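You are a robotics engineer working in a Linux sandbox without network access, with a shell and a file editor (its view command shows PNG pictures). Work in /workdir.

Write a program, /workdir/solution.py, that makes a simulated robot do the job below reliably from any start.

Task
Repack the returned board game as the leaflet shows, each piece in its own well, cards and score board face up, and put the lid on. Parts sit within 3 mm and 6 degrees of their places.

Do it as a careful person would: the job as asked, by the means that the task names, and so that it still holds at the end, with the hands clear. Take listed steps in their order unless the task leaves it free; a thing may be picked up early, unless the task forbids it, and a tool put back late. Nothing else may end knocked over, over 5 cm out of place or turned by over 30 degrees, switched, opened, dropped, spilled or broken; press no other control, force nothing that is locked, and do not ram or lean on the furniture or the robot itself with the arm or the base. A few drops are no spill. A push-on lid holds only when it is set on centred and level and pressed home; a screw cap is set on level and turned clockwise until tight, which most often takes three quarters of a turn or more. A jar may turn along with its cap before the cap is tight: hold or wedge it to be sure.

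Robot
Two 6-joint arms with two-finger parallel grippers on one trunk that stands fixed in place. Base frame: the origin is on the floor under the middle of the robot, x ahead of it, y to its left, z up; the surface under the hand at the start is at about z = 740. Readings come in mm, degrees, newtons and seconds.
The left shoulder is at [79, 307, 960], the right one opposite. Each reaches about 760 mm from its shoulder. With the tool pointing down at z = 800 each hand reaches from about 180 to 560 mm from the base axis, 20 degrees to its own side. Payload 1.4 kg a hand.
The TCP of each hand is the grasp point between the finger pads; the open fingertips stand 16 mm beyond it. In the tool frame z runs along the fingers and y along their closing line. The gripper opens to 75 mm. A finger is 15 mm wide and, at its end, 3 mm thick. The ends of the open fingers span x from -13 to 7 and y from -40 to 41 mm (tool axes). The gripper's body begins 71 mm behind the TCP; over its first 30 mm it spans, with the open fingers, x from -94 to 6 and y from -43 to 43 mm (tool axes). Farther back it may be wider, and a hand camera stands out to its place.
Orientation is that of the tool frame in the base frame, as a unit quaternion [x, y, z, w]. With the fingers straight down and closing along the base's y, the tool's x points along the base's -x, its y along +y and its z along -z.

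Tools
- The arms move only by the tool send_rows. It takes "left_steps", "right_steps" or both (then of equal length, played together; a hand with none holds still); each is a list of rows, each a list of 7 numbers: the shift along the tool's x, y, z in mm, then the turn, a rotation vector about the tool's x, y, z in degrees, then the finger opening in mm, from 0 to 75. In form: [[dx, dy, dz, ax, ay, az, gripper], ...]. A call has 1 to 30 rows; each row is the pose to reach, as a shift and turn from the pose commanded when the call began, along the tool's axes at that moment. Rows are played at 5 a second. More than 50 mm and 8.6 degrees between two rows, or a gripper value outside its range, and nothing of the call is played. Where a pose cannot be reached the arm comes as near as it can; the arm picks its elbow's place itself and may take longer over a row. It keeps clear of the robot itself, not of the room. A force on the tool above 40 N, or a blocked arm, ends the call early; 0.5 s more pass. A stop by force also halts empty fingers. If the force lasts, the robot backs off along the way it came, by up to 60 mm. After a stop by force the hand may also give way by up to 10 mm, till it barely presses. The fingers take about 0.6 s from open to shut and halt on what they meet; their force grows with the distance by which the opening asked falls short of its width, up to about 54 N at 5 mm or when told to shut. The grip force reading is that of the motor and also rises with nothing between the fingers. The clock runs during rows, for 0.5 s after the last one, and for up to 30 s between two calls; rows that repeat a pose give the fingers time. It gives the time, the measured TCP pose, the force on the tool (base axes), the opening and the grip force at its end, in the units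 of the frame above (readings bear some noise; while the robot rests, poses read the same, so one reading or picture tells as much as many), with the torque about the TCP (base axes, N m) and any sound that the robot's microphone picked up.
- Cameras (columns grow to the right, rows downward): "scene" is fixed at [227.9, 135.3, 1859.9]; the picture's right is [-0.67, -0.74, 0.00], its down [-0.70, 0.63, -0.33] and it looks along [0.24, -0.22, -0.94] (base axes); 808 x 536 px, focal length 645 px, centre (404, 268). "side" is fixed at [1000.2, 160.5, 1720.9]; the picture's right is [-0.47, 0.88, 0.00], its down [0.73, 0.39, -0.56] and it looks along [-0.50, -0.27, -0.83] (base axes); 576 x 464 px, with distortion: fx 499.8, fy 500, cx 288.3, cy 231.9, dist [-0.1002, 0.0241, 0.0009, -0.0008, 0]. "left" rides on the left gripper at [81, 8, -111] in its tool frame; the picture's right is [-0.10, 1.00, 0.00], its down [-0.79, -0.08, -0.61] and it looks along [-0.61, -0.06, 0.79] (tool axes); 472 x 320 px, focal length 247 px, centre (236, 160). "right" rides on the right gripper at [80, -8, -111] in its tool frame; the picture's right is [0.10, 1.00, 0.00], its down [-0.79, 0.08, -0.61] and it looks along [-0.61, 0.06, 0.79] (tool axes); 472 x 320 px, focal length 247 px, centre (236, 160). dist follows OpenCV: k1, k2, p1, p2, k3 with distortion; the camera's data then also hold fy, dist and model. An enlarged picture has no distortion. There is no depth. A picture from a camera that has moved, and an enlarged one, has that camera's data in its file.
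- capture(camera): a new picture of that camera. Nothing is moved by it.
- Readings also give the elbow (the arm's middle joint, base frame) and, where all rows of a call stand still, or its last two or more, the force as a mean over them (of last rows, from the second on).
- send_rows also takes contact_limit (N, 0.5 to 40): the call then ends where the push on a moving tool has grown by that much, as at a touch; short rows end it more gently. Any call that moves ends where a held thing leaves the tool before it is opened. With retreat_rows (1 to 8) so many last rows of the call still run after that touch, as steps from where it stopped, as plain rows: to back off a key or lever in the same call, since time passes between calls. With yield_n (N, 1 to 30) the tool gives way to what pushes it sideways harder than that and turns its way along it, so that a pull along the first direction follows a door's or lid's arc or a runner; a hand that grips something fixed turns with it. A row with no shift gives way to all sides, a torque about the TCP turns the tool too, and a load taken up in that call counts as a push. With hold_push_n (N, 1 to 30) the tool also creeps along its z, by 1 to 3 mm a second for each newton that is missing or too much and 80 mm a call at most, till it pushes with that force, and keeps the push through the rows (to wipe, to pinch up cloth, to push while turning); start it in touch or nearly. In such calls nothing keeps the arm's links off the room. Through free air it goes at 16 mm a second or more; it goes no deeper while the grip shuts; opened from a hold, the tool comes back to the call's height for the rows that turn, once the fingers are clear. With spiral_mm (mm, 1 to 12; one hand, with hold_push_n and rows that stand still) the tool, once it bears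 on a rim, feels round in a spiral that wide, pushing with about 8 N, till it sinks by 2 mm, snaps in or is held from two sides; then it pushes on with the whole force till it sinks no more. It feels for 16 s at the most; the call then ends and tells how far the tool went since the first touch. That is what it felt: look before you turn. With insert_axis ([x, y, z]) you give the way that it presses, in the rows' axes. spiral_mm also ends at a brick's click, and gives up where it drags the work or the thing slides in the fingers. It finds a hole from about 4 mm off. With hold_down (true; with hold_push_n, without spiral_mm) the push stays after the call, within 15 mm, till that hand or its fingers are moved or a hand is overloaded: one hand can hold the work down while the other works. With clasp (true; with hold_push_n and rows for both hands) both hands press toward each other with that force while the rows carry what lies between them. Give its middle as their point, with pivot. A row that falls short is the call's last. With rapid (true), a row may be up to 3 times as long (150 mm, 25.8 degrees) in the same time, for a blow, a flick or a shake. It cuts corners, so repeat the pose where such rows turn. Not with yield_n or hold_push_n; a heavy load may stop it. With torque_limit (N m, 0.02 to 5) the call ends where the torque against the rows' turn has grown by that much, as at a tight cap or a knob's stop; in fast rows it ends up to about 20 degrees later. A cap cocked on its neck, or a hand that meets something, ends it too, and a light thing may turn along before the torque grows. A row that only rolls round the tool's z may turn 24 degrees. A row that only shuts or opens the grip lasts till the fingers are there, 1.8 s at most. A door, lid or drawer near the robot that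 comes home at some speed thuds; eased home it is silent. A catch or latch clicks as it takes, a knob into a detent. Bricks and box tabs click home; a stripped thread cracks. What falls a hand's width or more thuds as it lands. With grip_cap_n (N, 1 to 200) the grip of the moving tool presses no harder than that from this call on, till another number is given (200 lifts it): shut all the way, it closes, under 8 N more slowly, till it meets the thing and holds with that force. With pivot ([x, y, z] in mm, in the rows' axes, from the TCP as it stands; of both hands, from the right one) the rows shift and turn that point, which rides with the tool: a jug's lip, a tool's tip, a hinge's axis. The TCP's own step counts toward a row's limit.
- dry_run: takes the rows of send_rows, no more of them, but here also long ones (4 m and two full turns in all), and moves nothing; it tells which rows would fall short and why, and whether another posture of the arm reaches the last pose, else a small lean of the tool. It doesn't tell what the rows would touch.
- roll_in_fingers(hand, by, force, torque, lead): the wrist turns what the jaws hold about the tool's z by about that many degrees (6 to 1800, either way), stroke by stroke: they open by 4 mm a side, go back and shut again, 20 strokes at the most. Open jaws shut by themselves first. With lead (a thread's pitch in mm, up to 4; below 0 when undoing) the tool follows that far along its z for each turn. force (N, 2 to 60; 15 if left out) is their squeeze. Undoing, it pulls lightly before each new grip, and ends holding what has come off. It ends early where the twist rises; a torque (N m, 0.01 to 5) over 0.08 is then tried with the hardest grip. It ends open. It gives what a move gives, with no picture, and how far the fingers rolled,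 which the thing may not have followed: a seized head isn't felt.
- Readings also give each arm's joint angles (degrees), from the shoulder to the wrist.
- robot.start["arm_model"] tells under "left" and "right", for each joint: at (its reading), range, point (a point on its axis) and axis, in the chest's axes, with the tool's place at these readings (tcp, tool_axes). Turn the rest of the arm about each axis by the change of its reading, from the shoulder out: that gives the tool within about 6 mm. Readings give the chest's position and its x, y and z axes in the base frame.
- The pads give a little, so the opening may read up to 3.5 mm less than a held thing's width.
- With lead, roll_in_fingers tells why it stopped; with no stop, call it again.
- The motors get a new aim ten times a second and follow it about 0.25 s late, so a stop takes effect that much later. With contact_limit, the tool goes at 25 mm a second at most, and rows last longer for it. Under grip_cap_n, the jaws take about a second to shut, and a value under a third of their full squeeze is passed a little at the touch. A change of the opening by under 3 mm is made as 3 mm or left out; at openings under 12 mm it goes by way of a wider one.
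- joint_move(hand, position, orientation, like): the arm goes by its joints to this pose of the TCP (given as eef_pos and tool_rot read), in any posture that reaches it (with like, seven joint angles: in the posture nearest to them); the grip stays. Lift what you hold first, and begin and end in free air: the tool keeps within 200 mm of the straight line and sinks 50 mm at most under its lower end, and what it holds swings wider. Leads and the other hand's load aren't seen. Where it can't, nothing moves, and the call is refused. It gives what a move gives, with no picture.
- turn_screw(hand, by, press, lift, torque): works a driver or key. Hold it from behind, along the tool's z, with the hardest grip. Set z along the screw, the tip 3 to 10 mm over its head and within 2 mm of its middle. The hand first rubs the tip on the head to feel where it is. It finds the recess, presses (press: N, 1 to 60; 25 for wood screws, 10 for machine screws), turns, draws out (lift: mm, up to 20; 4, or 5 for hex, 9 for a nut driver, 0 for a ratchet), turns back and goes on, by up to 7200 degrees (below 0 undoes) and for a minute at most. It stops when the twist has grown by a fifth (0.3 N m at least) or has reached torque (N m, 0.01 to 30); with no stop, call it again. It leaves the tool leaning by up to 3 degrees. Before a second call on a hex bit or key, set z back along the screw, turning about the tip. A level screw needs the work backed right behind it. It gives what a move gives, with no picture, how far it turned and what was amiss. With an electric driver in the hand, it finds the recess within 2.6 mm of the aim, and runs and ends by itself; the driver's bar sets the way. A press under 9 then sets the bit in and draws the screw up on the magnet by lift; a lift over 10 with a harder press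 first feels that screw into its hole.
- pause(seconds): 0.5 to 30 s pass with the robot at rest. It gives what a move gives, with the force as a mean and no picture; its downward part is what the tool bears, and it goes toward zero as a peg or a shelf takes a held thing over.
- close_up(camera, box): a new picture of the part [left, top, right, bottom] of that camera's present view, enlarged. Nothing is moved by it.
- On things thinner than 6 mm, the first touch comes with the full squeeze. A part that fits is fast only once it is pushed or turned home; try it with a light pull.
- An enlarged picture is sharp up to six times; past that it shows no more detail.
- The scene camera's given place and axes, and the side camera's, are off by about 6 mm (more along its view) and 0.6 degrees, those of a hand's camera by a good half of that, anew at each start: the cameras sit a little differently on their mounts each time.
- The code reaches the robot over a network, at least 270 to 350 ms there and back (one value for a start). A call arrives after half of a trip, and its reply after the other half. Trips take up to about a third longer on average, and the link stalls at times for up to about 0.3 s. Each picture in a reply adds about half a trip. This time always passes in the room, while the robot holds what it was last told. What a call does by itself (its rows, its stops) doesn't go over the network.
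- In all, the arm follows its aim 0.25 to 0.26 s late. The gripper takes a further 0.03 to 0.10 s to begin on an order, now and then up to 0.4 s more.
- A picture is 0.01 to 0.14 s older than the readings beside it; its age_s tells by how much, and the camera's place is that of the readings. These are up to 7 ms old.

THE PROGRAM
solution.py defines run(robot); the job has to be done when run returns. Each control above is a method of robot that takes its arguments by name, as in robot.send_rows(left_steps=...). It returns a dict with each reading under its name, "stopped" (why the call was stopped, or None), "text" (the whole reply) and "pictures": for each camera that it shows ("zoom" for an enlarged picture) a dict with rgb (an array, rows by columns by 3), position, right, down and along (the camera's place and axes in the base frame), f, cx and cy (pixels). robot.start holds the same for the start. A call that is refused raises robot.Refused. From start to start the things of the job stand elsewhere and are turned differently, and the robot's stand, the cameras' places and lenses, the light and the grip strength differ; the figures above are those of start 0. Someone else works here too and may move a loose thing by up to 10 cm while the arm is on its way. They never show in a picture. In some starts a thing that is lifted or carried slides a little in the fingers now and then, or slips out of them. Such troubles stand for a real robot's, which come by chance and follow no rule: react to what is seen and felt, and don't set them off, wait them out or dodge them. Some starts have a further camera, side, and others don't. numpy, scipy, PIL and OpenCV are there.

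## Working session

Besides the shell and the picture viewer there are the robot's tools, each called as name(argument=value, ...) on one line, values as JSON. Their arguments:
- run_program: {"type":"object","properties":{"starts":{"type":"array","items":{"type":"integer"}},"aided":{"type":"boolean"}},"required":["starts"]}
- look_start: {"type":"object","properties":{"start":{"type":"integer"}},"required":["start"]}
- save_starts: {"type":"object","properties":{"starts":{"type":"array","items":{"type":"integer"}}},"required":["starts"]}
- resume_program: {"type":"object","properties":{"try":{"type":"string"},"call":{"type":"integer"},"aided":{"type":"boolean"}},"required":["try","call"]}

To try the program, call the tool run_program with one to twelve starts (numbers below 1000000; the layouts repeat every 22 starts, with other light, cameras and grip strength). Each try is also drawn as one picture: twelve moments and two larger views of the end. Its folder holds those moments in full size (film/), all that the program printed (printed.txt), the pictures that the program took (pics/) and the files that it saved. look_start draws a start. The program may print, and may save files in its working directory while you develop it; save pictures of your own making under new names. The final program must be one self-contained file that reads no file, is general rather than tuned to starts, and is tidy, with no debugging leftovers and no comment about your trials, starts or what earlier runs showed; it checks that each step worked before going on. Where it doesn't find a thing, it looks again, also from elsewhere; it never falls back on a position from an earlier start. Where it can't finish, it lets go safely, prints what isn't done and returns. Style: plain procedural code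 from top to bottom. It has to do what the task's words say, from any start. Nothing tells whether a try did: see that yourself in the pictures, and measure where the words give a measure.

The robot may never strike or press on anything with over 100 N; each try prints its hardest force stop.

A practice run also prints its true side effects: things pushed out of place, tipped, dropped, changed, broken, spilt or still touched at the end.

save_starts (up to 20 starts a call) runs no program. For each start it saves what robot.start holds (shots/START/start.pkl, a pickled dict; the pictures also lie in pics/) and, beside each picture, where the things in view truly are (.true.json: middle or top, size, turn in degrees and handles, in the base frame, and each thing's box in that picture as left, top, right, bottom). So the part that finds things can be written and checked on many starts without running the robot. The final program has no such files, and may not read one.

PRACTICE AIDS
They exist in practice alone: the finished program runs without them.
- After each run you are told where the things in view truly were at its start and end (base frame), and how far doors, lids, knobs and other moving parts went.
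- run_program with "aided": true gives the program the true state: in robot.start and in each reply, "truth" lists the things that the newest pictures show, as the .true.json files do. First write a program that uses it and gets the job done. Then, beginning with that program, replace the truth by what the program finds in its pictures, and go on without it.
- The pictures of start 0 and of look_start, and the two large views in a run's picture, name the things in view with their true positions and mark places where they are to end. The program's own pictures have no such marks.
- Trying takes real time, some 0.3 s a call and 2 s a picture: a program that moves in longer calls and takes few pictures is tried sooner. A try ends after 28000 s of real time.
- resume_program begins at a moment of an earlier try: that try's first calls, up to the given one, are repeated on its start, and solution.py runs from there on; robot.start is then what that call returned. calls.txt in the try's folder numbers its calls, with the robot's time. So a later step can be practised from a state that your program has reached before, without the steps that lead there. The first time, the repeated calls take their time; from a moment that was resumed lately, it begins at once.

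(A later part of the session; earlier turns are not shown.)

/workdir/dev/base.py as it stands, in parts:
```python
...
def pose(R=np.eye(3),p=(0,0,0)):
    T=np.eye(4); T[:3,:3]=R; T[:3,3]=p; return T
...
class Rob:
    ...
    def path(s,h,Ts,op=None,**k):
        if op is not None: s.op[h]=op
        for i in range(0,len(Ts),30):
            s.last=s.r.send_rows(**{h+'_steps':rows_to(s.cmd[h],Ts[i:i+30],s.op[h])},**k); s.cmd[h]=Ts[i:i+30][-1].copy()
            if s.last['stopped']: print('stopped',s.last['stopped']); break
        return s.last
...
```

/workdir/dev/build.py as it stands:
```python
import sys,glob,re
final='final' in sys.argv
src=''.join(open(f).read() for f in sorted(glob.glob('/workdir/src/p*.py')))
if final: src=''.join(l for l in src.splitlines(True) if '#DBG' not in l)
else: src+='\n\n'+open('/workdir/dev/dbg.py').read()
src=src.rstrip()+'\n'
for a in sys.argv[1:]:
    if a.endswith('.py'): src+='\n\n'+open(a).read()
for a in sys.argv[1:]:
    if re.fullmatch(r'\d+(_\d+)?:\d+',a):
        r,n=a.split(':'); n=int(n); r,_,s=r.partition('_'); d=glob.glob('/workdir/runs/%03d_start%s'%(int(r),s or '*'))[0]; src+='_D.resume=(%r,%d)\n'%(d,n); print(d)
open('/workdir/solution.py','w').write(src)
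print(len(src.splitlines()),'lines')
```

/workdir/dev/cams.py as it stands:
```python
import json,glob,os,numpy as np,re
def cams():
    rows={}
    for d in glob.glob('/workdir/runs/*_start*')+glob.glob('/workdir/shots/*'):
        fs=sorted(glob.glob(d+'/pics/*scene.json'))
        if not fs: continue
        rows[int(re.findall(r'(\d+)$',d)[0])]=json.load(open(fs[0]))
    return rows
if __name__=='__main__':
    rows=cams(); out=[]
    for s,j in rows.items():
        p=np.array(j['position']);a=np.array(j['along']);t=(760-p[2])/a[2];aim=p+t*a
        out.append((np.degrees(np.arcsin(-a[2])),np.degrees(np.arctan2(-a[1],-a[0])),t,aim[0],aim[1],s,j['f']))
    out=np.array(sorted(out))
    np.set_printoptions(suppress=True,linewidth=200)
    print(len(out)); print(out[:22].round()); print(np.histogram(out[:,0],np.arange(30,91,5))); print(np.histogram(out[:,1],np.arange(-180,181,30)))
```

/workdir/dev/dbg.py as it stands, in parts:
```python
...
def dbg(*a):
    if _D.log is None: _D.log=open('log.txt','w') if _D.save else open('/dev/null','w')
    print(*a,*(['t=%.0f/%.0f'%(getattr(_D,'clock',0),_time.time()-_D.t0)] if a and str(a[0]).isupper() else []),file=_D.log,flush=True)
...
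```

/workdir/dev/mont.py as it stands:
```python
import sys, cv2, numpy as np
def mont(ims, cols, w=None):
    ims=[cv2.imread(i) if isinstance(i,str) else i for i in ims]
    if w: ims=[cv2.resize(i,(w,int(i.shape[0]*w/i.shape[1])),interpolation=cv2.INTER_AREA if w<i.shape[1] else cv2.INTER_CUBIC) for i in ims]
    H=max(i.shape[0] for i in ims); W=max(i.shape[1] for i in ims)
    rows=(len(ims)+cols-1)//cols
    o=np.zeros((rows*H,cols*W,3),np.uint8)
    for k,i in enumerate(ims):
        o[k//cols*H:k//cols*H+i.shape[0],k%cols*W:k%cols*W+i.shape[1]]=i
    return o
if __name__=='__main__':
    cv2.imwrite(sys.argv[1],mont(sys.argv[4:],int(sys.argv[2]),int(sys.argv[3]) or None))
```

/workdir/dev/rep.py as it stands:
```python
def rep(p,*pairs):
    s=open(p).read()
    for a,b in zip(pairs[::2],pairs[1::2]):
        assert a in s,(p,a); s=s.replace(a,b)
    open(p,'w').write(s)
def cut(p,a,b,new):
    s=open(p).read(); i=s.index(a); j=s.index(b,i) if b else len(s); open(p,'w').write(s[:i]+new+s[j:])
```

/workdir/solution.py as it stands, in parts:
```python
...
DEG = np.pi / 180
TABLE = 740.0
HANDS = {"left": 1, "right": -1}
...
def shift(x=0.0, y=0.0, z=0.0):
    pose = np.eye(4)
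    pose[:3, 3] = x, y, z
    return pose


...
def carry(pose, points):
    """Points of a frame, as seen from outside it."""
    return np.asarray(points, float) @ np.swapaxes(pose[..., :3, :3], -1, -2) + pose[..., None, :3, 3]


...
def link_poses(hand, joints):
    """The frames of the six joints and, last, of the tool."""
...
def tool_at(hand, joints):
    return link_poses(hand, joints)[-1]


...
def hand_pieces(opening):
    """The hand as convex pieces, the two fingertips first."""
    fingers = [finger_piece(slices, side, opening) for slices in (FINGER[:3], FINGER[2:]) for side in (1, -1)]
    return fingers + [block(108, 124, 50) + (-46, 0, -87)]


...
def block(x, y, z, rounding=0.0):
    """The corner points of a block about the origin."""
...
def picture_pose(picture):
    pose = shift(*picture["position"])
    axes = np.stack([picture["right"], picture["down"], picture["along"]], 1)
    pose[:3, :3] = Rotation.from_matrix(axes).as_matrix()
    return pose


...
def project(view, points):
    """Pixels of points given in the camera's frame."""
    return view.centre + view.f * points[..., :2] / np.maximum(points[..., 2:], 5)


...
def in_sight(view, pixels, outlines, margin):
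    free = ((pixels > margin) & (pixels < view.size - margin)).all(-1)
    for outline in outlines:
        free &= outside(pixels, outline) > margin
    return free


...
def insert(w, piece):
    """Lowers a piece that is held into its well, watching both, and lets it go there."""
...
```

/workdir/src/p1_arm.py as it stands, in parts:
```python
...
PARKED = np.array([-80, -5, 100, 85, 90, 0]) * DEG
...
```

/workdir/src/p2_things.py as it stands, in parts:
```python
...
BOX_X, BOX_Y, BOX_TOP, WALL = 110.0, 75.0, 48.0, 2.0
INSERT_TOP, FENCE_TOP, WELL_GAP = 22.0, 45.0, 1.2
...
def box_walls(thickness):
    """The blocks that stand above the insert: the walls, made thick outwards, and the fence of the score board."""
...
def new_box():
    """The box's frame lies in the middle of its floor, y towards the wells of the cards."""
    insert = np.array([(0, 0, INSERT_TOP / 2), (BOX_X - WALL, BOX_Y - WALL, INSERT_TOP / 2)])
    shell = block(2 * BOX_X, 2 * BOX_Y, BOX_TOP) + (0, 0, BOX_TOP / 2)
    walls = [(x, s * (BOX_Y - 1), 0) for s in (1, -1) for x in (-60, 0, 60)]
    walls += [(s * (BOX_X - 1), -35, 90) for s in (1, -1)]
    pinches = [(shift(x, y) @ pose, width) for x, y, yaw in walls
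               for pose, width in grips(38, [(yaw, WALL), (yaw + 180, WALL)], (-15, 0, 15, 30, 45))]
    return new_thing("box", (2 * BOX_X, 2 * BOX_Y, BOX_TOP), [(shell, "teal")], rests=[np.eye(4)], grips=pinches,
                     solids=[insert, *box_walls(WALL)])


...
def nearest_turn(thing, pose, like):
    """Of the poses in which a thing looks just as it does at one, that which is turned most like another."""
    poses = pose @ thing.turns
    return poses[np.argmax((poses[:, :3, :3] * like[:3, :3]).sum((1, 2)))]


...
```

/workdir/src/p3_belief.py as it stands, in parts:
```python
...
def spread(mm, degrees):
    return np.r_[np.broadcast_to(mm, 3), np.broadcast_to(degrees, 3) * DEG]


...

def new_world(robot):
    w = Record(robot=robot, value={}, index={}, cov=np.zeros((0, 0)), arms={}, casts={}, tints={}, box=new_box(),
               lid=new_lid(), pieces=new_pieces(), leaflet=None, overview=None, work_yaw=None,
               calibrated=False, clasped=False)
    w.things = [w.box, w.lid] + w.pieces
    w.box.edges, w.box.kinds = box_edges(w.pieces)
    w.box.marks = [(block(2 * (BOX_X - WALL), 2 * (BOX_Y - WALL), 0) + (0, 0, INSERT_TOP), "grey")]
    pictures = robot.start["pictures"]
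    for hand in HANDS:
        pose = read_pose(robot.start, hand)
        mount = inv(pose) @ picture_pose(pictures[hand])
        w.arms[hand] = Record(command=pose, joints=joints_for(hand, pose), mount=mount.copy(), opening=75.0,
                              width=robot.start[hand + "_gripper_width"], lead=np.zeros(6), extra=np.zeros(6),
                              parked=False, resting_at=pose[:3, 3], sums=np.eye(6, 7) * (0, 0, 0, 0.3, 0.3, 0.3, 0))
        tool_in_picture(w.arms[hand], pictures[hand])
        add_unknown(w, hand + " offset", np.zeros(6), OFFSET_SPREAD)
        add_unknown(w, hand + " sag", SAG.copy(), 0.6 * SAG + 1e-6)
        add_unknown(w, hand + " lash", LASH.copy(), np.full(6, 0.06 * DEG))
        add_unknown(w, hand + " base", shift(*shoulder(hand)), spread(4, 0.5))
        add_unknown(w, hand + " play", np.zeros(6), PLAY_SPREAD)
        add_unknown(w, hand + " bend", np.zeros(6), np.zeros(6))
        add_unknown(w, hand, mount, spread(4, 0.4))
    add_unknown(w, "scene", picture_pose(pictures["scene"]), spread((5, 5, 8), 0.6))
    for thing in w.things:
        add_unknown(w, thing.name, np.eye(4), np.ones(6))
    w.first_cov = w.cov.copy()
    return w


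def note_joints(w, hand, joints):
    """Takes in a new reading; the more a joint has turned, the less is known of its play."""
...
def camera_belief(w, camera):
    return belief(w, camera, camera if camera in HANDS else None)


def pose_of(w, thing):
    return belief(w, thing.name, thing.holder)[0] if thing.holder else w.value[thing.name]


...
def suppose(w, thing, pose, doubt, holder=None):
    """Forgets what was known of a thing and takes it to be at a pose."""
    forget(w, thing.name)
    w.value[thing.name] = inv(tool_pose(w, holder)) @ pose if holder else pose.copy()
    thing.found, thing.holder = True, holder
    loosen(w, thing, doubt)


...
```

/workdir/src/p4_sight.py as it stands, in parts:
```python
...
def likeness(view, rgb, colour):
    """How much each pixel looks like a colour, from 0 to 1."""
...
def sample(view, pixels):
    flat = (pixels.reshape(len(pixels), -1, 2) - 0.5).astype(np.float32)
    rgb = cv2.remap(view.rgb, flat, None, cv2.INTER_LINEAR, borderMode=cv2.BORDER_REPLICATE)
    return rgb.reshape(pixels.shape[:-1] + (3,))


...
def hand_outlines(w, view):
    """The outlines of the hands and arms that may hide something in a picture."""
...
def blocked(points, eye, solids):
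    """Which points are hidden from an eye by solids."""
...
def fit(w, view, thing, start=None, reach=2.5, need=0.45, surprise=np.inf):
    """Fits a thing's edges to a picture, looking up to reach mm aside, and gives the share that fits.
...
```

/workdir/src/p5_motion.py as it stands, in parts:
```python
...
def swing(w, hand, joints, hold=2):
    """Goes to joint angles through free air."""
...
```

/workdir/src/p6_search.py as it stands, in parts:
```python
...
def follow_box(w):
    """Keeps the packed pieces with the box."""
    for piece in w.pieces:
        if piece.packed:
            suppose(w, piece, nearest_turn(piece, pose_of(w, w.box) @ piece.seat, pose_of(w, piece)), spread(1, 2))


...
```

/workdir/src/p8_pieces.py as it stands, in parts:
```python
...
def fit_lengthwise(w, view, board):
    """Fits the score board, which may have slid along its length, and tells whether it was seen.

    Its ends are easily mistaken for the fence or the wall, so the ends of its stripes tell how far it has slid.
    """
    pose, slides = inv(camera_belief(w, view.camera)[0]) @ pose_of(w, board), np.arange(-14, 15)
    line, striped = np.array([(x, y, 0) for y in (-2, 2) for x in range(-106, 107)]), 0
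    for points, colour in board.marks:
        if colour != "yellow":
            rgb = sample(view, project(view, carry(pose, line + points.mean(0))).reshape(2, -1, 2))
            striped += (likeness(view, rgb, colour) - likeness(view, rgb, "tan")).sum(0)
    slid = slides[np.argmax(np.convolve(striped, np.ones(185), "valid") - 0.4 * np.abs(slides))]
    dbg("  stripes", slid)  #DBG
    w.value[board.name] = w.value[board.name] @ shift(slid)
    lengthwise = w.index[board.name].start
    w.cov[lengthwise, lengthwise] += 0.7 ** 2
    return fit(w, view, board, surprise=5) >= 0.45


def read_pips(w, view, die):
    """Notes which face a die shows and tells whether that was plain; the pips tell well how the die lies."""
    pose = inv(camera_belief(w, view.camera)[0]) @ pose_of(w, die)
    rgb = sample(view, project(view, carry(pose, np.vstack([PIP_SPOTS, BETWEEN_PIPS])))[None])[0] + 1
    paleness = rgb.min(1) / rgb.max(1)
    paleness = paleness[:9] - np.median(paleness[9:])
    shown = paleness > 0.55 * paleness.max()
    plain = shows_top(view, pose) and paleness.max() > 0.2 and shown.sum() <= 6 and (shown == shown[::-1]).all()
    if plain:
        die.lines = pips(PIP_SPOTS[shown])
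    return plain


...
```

save_starts(starts=[2080,2081,2082,2083,2084,2085,2086,2087,2088,2089,2090,2091,2092,2093,2094,2095,2096,2097,2098,2099])

```text
shots/2080: start.pkl, pics/000_scene.true.json, pics/000_right.true.json, pics/000_left.true.json, pics/000_side.true.json
shots/2081: start.pkl, pics/000_scene.true.json, pics/000_right.true.json, pics/000_left.true.json, pics/000_side.true.json
shots/2082: start.pkl, pics/000_scene.true.json, pics/000_right.true.json, pics/000_left.true.json, pics/000_side.true.json
shots/2083: start.pkl, pics/000_scene.true.json, pics/000_right.true.json, pics/000_left.true.json, pics/000_side.true.json
shots/2084: start.pkl, pics/000_scene.true.json, pics/000_right.true.json, pics/000_left.true.json, pics/000_side.true.json
shots/2085: start.pkl, pics/000_scene.true.json, pics/000_right.true.json, pics/000_left.true.json, pics/000_side.true.json
shots/2086: start.pkl, pics/000_scene.true.json, pics/000_right.true.json, pics/000_left.true.json, pics/000_side.true.json
shots/2087: start.pkl, pics/000_scene.true.json, pics/000_right.true.json, pics/000_left.true.json, pics/000_side.true.json
shots/2088: start.pkl, pics/000_scene.true.json, pics/000_right.true.json, pics/000_left.true.json, pics/000_side.true.json
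shots/2089: start.pkl, pics/000_scene.true.json, pics/000_right.true.json, pics/000_left.true.json, pics/000_side.true.json
shots/2090: start.pkl, pics/000_scene.true.json, pics/000_right.true.json, pics/000_left.true.json, pics/000_side.true.json
shots/2091: start.pkl, pics/000_scene.true.json, pics/000_right.true.json, pics/000_left.true.json, pics/000_side.true.json
shots/2092: start.pkl, pics/000_scene.true.json, pics/000_right.true.json, pics/000_left.true.json, pics/000_side.true.json
shots/2093: start.pkl, pics/000_scene.true.json, pics/000_right.true.json, pics/000_left.true.json, pics/000_side.true.json
shots/2094: start.pkl, pics/000_scene.true.json, pics/000_right.true.json, pics/000_left.true.json, pics/000_side.true.json
shots/2095: start.pkl, pics/000_scene.true.json, pics/000_right.true.json, pics/000_left.true.json, pics/000_side.true.json
shots/2096: start.pkl, pics/000_scene.true.json, pics/000_right.true.json, pics/000_left.true.json, pics/000_side.true.json
shots/2097: start.pkl, pics/000_scene.true.json, pics/000_right.true.json, pics/000_left.true.json, pics/000_side.true.json
shots/2098: start.pkl, pics/000_scene.true.json, pics/000_right.true.json, pics/000_left.true.json, pics/000_side.true.json
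shots/2099: start.pkl, pics/000_scene.true.json, pics/000_right.true.json, pics/000_left.true.json, pics/000_side.true.json
```

save_starts(starts=[2100,2101,2102,2103,2104,2105,2106,2107,2108,2109,2110,2111,2112,2113,2114,2115,2116,2117,2118,2119])

```text
shots/2100: start.pkl, pics/000_scene.true.json, pics/000_right.true.json, pics/000_left.true.json, pics/000_side.true.json
shots/2101: start.pkl, pics/000_scene.true.json, pics/000_right.true.json, pics/000_left.true.json, pics/000_side.true.json
shots/2102: start.pkl, pics/000_scene.true.json, pics/000_right.true.json, pics/000_left.true.json, pics/000_side.true.json
shots/2103: start.pkl, pics/000_scene.true.json, pics/000_right.true.json, pics/000_left.true.json, pics/000_side.true.json
shots/2104: start.pkl, pics/000_scene.true.json, pics/000_right.true.json, pics/000_left.true.json, pics/000_side.true.json
shots/2105: start.pkl, pics/000_scene.true.json, pics/000_right.true.json, pics/000_left.true.json, pics/000_side.true.json
shots/2106: start.pkl, pics/000_scene.true.json, pics/000_right.true.json, pics/000_left.true.json, pics/000_side.true.json
shots/2107: start.pkl, pics/000_scene.true.json, pics/000_right.true.json, pics/000_left.true.json, pics/000_side.true.json
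shots/2108: start.pkl, pics/000_scene.true.json, pics/000_right.true.json, pics/000_left.true.json, pics/000_side.true.json
shots/2109: start.pkl, pics/000_scene.true.json, pics/000_right.true.json, pics/000_left.true.json, pics/000_side.true.json
shots/2110: start.pkl, pics/000_scene.true.json, pics/000_right.true.json, pics/000_left.true.json, pics/000_side.true.json
shots/2111: start.pkl, pics/000_scene.true.json, pics/000_right.true.json, pics/000_left.true.json, pics/000_side.true.json
shots/2112: start.pkl, pics/000_scene.true.json, pics/000_right.true.json, pics/000_left.true.json, pics/000_side.true.json
shots/2113: start.pkl, pics/000_scene.true.json, pics/000_right.true.json, pics/000_left.true.json, pics/000_side.true.json
shots/2114: start.pkl, pics/000_scene.true.json, pics/000_right.true.json, pics/000_left.true.json, pics/000_side.true.json
shots/2115: start.pkl, pics/000_scene.true.json, pics/000_right.true.json, pics/000_left.true.json, pics/000_side.true.json
shots/2116: start.pkl, pics/000_scene.true.json, pics/000_right.true.json, pics/000_left.true.json, pics/000_side.true.json
shots/2117: start.pkl, pics/000_scene.true.json, pics/000_right.true.json, pics/000_left.true.json, pics/000_side.true.json
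shots/2118: start.pkl, pics/000_scene.true.json, pics/000_right.true.json, pics/000_left.true.json, pics/000_side.true.json
shots/2119: start.pkl, pics/000_scene.true.json, pics/000_right.true.json, pics/000_left.true.json, pics/000_side.true.json
```

```bash
cd /workdir; python dev/cams.py | head -16; df -h /workdir | tail -1
```

```text
284
[[  33.  116. 1825.  445.  -38.  192.  736.]
 [  34. -118. 1214.  619.  115. 1001.  704.]
 [  38. -126. 1125.  600.    3. 2036.  736.]
 [  40. -104. 1096.  527.  -24. 2094.  587.]
 [  43.   45.  996.  496.   66. 2013.  686.]
 [  47.   19. 1116.  379.   63.   38.  628.]
 [  49.   36. 1039.  484.   33.  165.  647.]
 [  50.  123. 1146.  533.   27. 2019.  708.]
 [  56.   71. 1015.  448.  131.  187.  689.]
 [  60.   54. 1172.  490.   36.  155.  655.]
 [  63.  177. 1241.  570.   -9. 2062.  736.]
 [  65.  141. 1247.  521. -105.  129.  718.]
 [  65.  125. 1195.  487.  -65.  184.  682.]
 [  65.  180. 1236.  571.   53.  170.  704.]
 [  66.  135. 1150.  505.   16. 2058.  644.]
/dev/vda        252G   70G   13G  86% /
```

```bash
cd /workdir; du -sh runs shots 2>/dev/null; python dev/mont.py v/a.png 3 640 shots/1001/pics/000_scene.png shots/2036/pics/000_scene.png shots/2094/pics/000_scene.png shots/2013/pics/000_scene.png shots/2019/pics/000_scene.png runs/080_start192/pics/000_scene.png; sed -n 1,60p src/p0_head.py
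```

```text
67G	runs
782M	shots
"""Repack a board game as its leaflet shows and put the lid on.

The program finds the things in the pictures, measures how far the arms and
cameras lie from their readings, pulls the box within reach of both hands, sets
each piece into its well under the eye of the hand camera, and lifts the lid on
between both hands. Every step is checked, and is done again if it went wrong.

Lengths are in mm and angles in radians. Poses are 4x4 matrices.
"""
from contextlib import suppress
from itertools import islice, product
from types import SimpleNamespace as Record

import cv2
import numpy as np
from numpy.linalg import inv, norm
from scipy.linalg import block_diag
from scipy.spatial.transform import Rotation

DEG = np.pi / 180
TABLE = 740.0
HANDS = {"left": 1, "right": -1}
X, Y, Z = 0, 1, 2


class Trouble(Exception):
    """A step did not work out: look again and start it afresh."""


class Slid(Trouble):
    """A piece has slid in the fingers: the step has to be planned anew."""


# ---------------------------------------------------------------- geometry

def shift(x=0.0, y=0.0, z=0.0):
    pose = np.eye(4)
    pose[:3, 3] = x, y, z
    return pose


def turn(axis, angle):
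    """The pose, or stack of poses, that turns about an axis."""
    angle = np.asarray(angle, float)
    pose = np.tile(np.eye(4), angle.shape + (1, 1))
    i, j = (axis + 1) % 3, (axis + 2) % 3
    pose[..., i, i] = pose[..., j, j] = np.cos(angle)
    pose[..., j, i] = np.sin(angle)
    pose[..., i, j] = -np.sin(angle)
    return pose


def on_table(x, y, yaw=0.0):
    return shift(x, y, TABLE) @ turn(Z, yaw)


def raised(pose, height):
    return shift(z=height) @ pose
```

View /workdir/v/a.png

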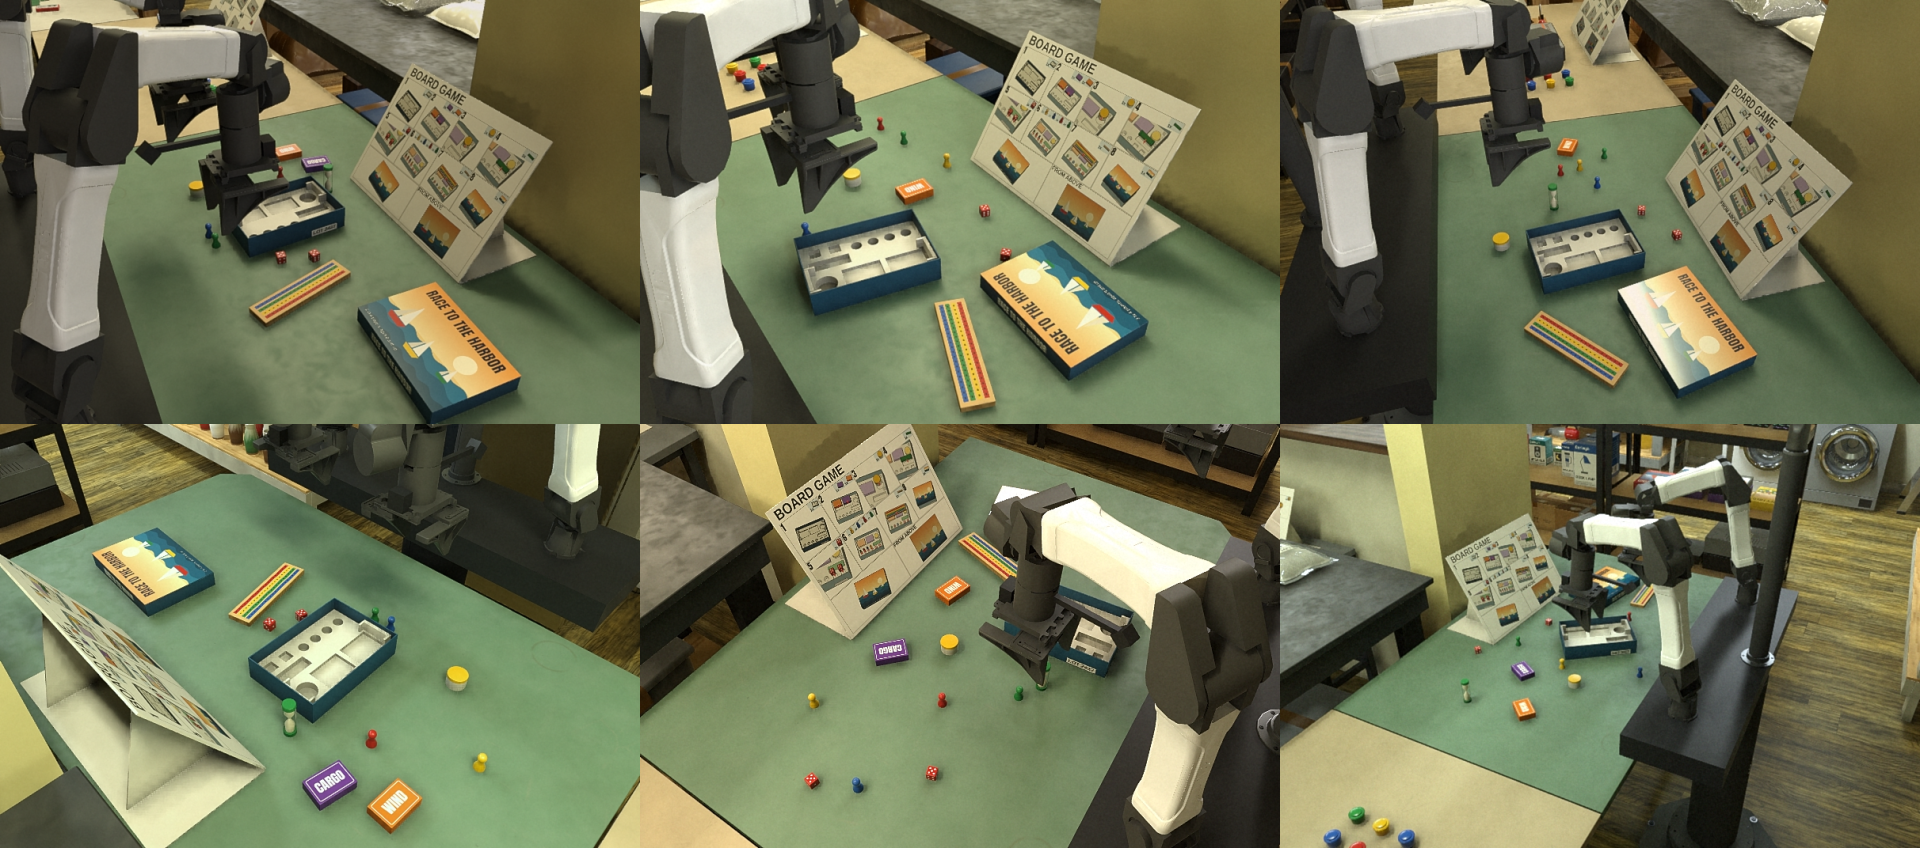

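```bash
cd /workdir; for d in runs/0[0-6]*; do rm -rf $d/dbg $d/state; done; df -h /workdir | tail -1; cat dev/st.py; cat > dev/parks.py <<'E'
import sys; sys.path.insert(0,'/workdir')
from solution import *
from cams import cams
rows=cams()
def arm_pieces(hand,joints):
    tool=tool_at(hand,joints); links=inv(tool)@link_poses(hand,joints)
    pieces=hand_pieces(75)+[block(140, 120, 220) + (-56, 0, -210), block(100, 40, 40) + (50, 0, -118),
      carry(links[1], block(80, 100, 330) + (0, 0, 132)),carry(links[2], block(320, 80, 90) + (122, 0, 50))]
    return [carry(tool,p) for p in pieces]
G=lambda xs,ys,z:np.stack(np.meshgrid(xs,ys,[z]),-1).reshape(-1,3)
box=G(np.arange(240,411,15),np.arange(-150,151,15),775.); mat=G(np.arange(250,751,20),np.arange(-500,501,20),740.)
C={'80':[-80,-5,100,85,90,0],'110':[-110,-5,100,85,90,0],'135':[-135,-5,100,85,90,0],'55':[-55,-5,100,85,90,0],'80low':[-80,60,90,30,90,0],'110low':[-110,60,90,30,90,0]}
for k,c in C.items(): print(k,tool_at('left',np.array(c)*DEG)[:3,3].round(),[p[:3,3].round() for p in link_poses('left',np.array(c)*DEG)[2:4]])
for s,j in sorted(rows.items()):
    cam=picture_pose(j); view=Record(f=j['f'],centre=np.array([j['cx'],j['cy']]),size=np.array([808,536]))
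    for hand in HANDS:
        res={}
        for k,c in C.items():
            out=[project(view,carry(inv(cam),p)) for p in arm_pieces(hand,np.array(c)*DEG)]
            r=[]
            for pts in (box,mat):
                px=project(view,carry(inv(cam),pts)); r.append(round(float(in_sight(view,px,[],1).mean()-in_sight(view,px,out,1).mean()),2))
            res[k]=r
        if res['80'][0]>0 or res['80'][1]>0.03: print(s,hand,res)
E
cd dev; python parks.py
```

```text
/dev/vda        252G   36G   46G  44% /
import sys,pickle,glob; sys.path[:0]=['/workdir','/workdir/dev']
import solution as S; from solution import *
S._D.save=False
def state(run,n):
    r,_,s=run.partition('_'); d=glob.glob('/workdir/runs/%03d_start%s'%(int(r),s or '*'))[0]
    w=new_world(Record(start=pickle.load(open(d+'/state/start.pkl','rb')))); S._D.resume=(d,n); dbg_load(w); return w
def piece(w,name): return [t for t in w.things if t.name.startswith(name)][0]
80 [  95.  499. 1021.] [array([  59.,  297., 1223.]), array([ 103.,  543., 1261.])]
110 [  -9.  490. 1021.] [array([  61.,  297., 1223.]), array([ -24.,  531., 1261.])]
135 [ -83.  443. 1021.] [array([  62.,  298., 1223.]), array([-114.,  474., 1261.])]
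55 [ 176.  466. 1021.] [array([  58.,  298., 1223.]), array([ 201.,  502., 1261.])]
80low [126. 673. 670.] [array([ 103.,  545., 1092.]), array([133., 717., 910.])]
110low [-70. 656. 670.] [array([ -25.,  534., 1092.]), array([-85., 698., 910.])]
192 left {'80': [1.0, 0.49], '110': [0.05, 0.06], '135': [0.05, 0.07], '55': [0.75, 0.55], '80low': [0.38, 0.14], '110low': [0.0, 0.0]}
1001 right {'80': [0.13, 0.04], '110': [0.0, 0.0], '135': [0.0, 0.0], '55': [1.0, 0.63], '80low': [0.0, 0.0], '110low': [0.0, 0.0]}
2036 right {'80': [1.0, 0.61], '110': [0.0, 0.0], '135': [0.0, 0.0], '55': [1.0, 0.8], '80low': [0.0, 0.0], '110low': [0.0, 0.0]}
```

```bash
cd /workdir; grep -n "PARKED\|\.parked" src/*.py dev/dbg.py | cut -c1-170; sed -n 1,58p src/p2_things.py; cat dev/rep.py; sed -n 1,200p dev/dbg.py | grep -n "def \|arms" 
```

```text
src/p1_arm.py:10:PARKED = np.array([-80, -5, 100, 85, 90, 0]) * DEG
src/p4_sight.py:127:        if hand == view.camera or not (arm.parked or view.camera in HANDS):
src/p5_motion.py:109:            w.arms[hand].command, w.arms[hand].parked = read_pose(reply, hand) if reason else ways[hand][-1], False
src/p5_motion.py:215:    arm, pose = w.arms[hand], tool_at(hand, PARKED)
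src/p5_motion.py:216:    if arm.parked:
src/p5_motion.py:222:        swing(w, hand, PARKED, 0)
src/p5_motion.py:228:        swing(w, hand, PARKED)
src/p5_motion.py:229:    arm.parked = True
src/p6_search.py:241:        costs = costs + norm(eyes - point, axis=1) / 100 + w.arms[hand].parked + 3 * bool(held_by(w, hand))
src/p6_search.py:338:        note_joints(w, hand, PARKED)
# ---------------------------------------------------------------- the game

BOX_X, BOX_Y, BOX_TOP, WALL = 110.0, 75.0, 48.0, 2.0
INSERT_TOP, FENCE_TOP, WELL_GAP = 22.0, 45.0, 1.2
LID_SIZE = np.array([226.0, 156, 32])
EVERY_WAY, LYING, UPSIDE_DOWN = turn(Z, around(24)), turn(Y, 90 * DEG), turn(Y, 180 * DEG)
PIP_SPOTS = np.array([(4.14 * i, 4.14 * j, 9) for i in (-1, 0, 1) for j in (-1, 0, 1)])
BETWEEN_PIPS = PIP_SPOTS[[0, 2, 6, 8]] * (0.5, 0.5, 1)


def block(x, y, z, rounding=0.0):
    """The corner points of a block about the origin."""
    corners = np.array([(i, j, k) for i in (-1, 1) for j in (-1, 1) for k in (-1, 1)])
    if not rounding:
        return corners * (x / 2, y / 2, z / 2)
    ways = np.array([(i, j, k) for i in range(3) for j in range(3) for k in range(3)][1:], float)
    ways = np.unique(np.round(ways / norm(ways, axis=1)[:, None], 3), axis=0)
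    return (corners[:, None] * (np.array([x, y, z]) / 2 - rounding + rounding * ways)).reshape(-1, 3)


def lathe(profile):
    """The points of a round body, from pairs of radius and height."""
    angles = around(40)
    return np.vstack([np.c_[r * np.cos(angles), r * np.sin(angles), np.full(40, z)] for r, z in profile])


def new_thing(name, size, parts, **more):
    """Parts are convex and make the outline; marks are flat colours, and lines printed frames, on top of them.

    Rests are the ways in which the thing lies on a table, turns the ways in which it looks the same.
    A grip is the tool's pose in the thing's frame with the width between the pads. The swivel tells by how many
    degrees the thing may tip sideways between the pads.
    """
    size = np.array(size, float)
    thing = Record(name=name, size=size, parts=parts, marks=[], lines=[], solids=[(np.zeros(3), size / 2)],
                   rests=[shift(z=size[2] / 2)], turns=np.eye(4)[None], grips=[], seat=None, rim=INSERT_TOP,
                   die=False, swivel=0.7, found=False, holder=None, packed=False, perched=False, doubted=False,
                   taken=None, width=0, tries=0, failures=0, alarms=0, support=0)
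    thing.__dict__.update(more)
    thing.round = len(thing.turns) >= len(EVERY_WAY)
    return thing


def grips(height, widths, tilts=(-20, -10, 0, 10, 20, 32, 42, 49, 54.5, 58.5)):
    """Grips with the pads at a height, for each pair of yaw and width and each tilt."""
    return [(shift(z=height) @ turn(Z, yaw * DEG) @ turn(Y, -tilt * DEG) @ DOWN @ shift(*-PAD), width)
            for yaw, width in widths for tilt in tilts]


def lying_grips(height, width, tilts):
    """Grips on a round thing that lies on its side, with the pads just above its axis."""
    return [(shift(-2.7) @ pose, width) for pose, width in grips(height, [(0, width)], tilts)]


def new_cards(colour, x):
    return new_thing(colour + " card pack", (66, 45, 18), [(block(66, 45, 18, 0.8), colour)], seat=shift(x, 32, 23),
                     lines=[(block(60.2, 39.2, 3.6, 1.8) * (1, 1, 0) + (0, 0, 9), "white")],
                     turns=turn(Z, around(2)), grips=grips(5, [(0, 45), (90, 66)]))
def rep(p,*pairs):
    s=open(p).read()
    for a,b in zip(pairs[::2],pairs[1::2]):
        assert a in s,(p,a); s=s.replace(a,b)
    open(p,'w').write(s)
def cut(p,a,b,new):
    s=open(p).read(); i=s.index(a); j=s.index(b,i) if b else len(s); open(p,'w').write(s[:i]+new+s[j:])
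4:def dbg(*a):
7:def dbg_fit(w,view,thing,L):
19:        if _D.keep: _pickle.dump(dict(view=Record(**{**view.__dict__,'rgb':np.round(view.rgb).astype(np.uint8)}),name=thing.name,pose=L['pose'],expected=L['expected'],prior=L['prior'],outlines=L['outlines'],camera=L['camera'],solids=L['solids'],share=L['share'],held=thing.holder,width={h:a.width for h,a in w.arms.items()},mount=w.value.get(view.camera)),open('dbg/%04d.pkl'%_D.n,'wb'))
20:def dbg_play(w,paths,reply):
22:        e=as_step(inv(w.arms[h].command)@read_pose(reply,h))
24:        if bad or norm(reply[h+'_wrist_force'])>14: dbg('  play',h,'t=%.0f'%reply['clock'],'err',w.arms[h].command[:3,:3]@e[:3],'F',reply[h+'_wrist_force'],bad or '')
28:            for h in paths: print(_D.calls,h,len(paths[h]),*np.round(commanded_joints(w,h)/DEG,3),*np.round(w.arms[h].joints/DEG,3),*reply[h+'_wrist_force'],*np.round(tool_pose(w,h)[:3,3],2),file=f)
29:def dbg_state(w):
30:    for h in HANDS: dbg(h,'off',w.value[h+' offset']/DEG,'base',as_step(shift(*-shoulder(h))@w.value[h+' base'])/spread(1,1),'mount',w.value[h][:3,3],'given',w.arms[h].mount[:3,3],np.linalg.solve(w.arms[h].sums[:,:6],w.arms[h].sums[:,6])[3:])
36:    def __init__(s,robot):
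40:    def __getattr__(s,k):
42:        def g(**kw):
50:def dbg_save(w):
54:def dbg_load(w):
59:        if not hasattr(w.arms[h],'sums'):
60:            a=w.arms[h]; a.sums=np.eye(6,7)*(0,0,0,.3,.3,.3,0); a.resting_at=w.robot.start[h+'_eef_pos']; tool_in_picture(a,w.robot.start['pictures'][h])
```

```bash
cd /workdir; cat > dev/e.py <<'E'
from rep import *
rep('src/p1_arm.py',
"PARKED = np.array([-80, -5, 100, 85, 90, 0]) * DEG\n",
"PARKINGS = [np.array([bearing, -5, 100, 85, 90, 0]) * DEG for bearing in (-80, -110, -135)]\n")
rep('src/p3_belief.py',
'''def new_world(robot):''',
'''def parking_joints(hand, eye):
    """Joint angles at which an arm is out of the way and hides the least of the mat from an eye."""
    mat = np.array(list(product(range(240, 701, 20), range(-300, 301, 20), [TABLE])))
    arms = [(link_poses(hand, joints)[0] @ shift(130, 0, 190), np.array([190, 70, 190])) for joints in PARKINGS]
    return PARKINGS[np.argmin([blocked(mat, eye, [arm]).mean() + 0.05 * k for k, arm in enumerate(arms)])]


def new_world(robot):''',
'''    w.box.marks = [(block(2 * (BOX_X - WALL), 2 * (BOX_Y - WALL), 0) + (0, 0, INSERT_TOP), "grey")]
''','',
'''                              parked=False, resting_at=pose[:3, 3], sums=np.eye(6, 7) * (0, 0, 0, 0.3, 0.3, 0.3, 0))
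''',
'''                              parking=parking_joints(hand, pictures["scene"]["position"]), parked=False,
                              resting_at=pose[:3, 3], sums=np.eye(6, 7) * (0, 0, 0, 0.3, 0.3, 0.3, 0))
''')
rep('src/p2_things.py',
'''[(shell, "teal")], rests=[np.eye(4)], grips=pinches,
                     solids=[insert, *box_walls(WALL)])''',
'''[(shell, "teal")], rests=[np.eye(4)], grips=pinches,
                     marks=[(block(*2 * insert[1, :2], 0) + (0, 0, INSERT_TOP), "grey")],
                     solids=[insert, *box_walls(WALL)])''')
rep('src/p4_sight.py',
"if hand == view.camera or not (arm.parked or view.camera in HANDS):","if view.camera in (hand, \"scene\"):")
rep('src/p5_motion.py',
"arm, pose = w.arms[hand], tool_at(hand, PARKED)","arm, pose = w.arms[hand], tool_at(hand, w.arms[hand].parking)",
"swing(w, hand, PARKED, 0)","swing(w, hand, arm.parking, 0)",
"swing(w, hand, PARKED)","swing(w, hand, arm.parking)")
rep('src/p6_search.py',
"note_joints(w, hand, PARKED)","note_joints(w, hand, w.arms[hand].parking)",
'''    """Keeps the packed pieces with the box."""
    for piece in w.pieces:
        if piece.packed:
            suppose(w, piece, nearest_turn(piece, pose_of(w, w.box) @ piece.seat, pose_of(w, piece)), spread(1, 2))
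''',
'''    """Keeps the packed pieces with the box, whose looks they change."""
    del w.box.marks[1:]
    for piece in w.pieces:
        if piece.packed:
            suppose(w, piece, nearest_turn(piece, pose_of(w, w.box) @ piece.seat, pose_of(w, piece)), spread(1, 2))
        if piece.packed and piece.size[1] > 30:
            w.box.marks += [(carry(piece.seat, points), colour) for points, colour in piece.parts[::-1] + piece.marks]
''')
cut('src/p8_pieces.py','    pose, slides = inv(camera_belief(w, view.camera)[0]) @ pose_of(w, board)','def read_pips',
'''    pose, slides = inv(camera_belief(w, view.camera)[0]) @ pose_of(w, board), np.arange(-14, 15)
    line, striped = np.array([(x, y, 0) for y in (-2, 2) for x in range(-106, 107)]), 0
    outlines = hand_outlines(w, view)
    for points, colour in board.marks:
        if colour != "yellow":
            pixels = project(view, carry(pose, line + points.mean(0))).reshape(2, -1, 2)
            rgb, seen = sample(view, pixels), in_sight(view, pixels, outlines, 2)
            striped += ((likeness(view, rgb, colour) - likeness(view, rgb, "tan")) * seen).sum(0)
    slid = slides[np.argmax(np.convolve(striped, np.ones(185), "valid") - 0.4 * np.abs(slides))]
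    dbg("  stripes", slid)  #DBG
    before, lengthwise = w.value[board.name], w.index[board.name].start
    w.value[board.name] = before @ shift(slid)
    w.cov[lengthwise, lengthwise] += 0.7 ** 2
    seen = fit(w, view, board, surprise=5) >= 0.45
    if not seen:
        w.value[board.name] = before
    return seen


''')
E
python dev/e.py && python dev/build.py && sed -n 54,66p dev/dbg.py; cat > dev/parks2.py <<'E'
import sys; sys.path.insert(0,'/workdir')
from solution import *
from cams import cams
for s,j in sorted(cams().items()):
    p=[round(parking_joints(h,j['position'])[0]/DEG) for h in HANDS]
    if p!=[-80,-80]: print(s,p)
E
cd dev; python parks2.py; grep -c "" ../runs/080_start192/log.txt; grep -h "stripes" -A1 ../runs/0[78]*/log.txt | grep "fit" | awk '{for(i=1;i<=NF;i++) if($i=="share") print $(i+1)}' | sort -n | awk '{a[NR]=$1} END{print NR,a[1],a[int(NR*.05)],a[int(NR*.1)],a[int(NR*.25)],a[int(NR*.5)]}'
```

```text
2722 lines
def dbg_load(w):
    if not _D.resume: return True
    d,th=_pickle.load(open('%s/state/%04d.pkl'%_D.resume,'rb')); w.__dict__.update(d)
    for t,x in zip(w.things,th): t.__dict__.update(x)
    for h in HANDS:
        if not hasattr(w.arms[h],'sums'):
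            a=w.arms[h]; a.sums=np.eye(6,7)*(0,0,0,.3,.3,.3,0); a.resting_at=w.robot.start[h+'_eef_pos']; tool_in_picture(a,w.robot.start['pictures'][h])
        if h+' bend' not in w.value: add_unknown(w,h+' bend',np.zeros(6),np.zeros(6))
    return False
192 [-110, -80]
1001 [-80, -110]
2036 [-80, -110]
960
47 0.00 0.01 0.04 0.94 0.97
```

```bash
cd /workdir; grep "stripes" -A1 runs/0[78]*/log.txt | grep -v "^--" | paste - - | grep REJECT | cut -c1-220; sed -i "s/^        if h+' bend' not in w.value.*/&\n        if not hasattr(w.arms[h],'parking'): w.arms[h].parking=PARKINGS[0]/" dev/dbg.py; python dev/build.py
```

```text
runs/080_start192/log.txt:  stripes 10	runs/080_start192/log.txt-  fit 303 scene score board f4246 n157 share 0.01 step [ 1.1  -0.88 -0.32] [-0.03  0.02  0.06] chi 0.7 REJECT
runs/080_start192/log.txt:  stripes 11	runs/080_start192/log.txt-  fit 307 scene score board f4243 n142 share 0.00 step [ 1.35 -1.16 -0.36] [-0.06  0.03  0.1 ] chi 0.8 REJECT
runs/080_start192/log.txt:  stripes 14	runs/080_start192/log.txt-  fit 311 scene score board f4243 n141 share 0.04 step [-2.45  1.31  0.96] [ 0.13 -0.02 -0.14] chi 1.5 REJECT
runs/080_start192/log.txt:  stripes 14	runs/080_start192/log.txt-  fit 316 scene score board f4248 n102 share 0.04 step [ 1.56 -1.66 -0.31] [0.12 0.02 0.05] chi 1.0 REJECT
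2723 lines
```

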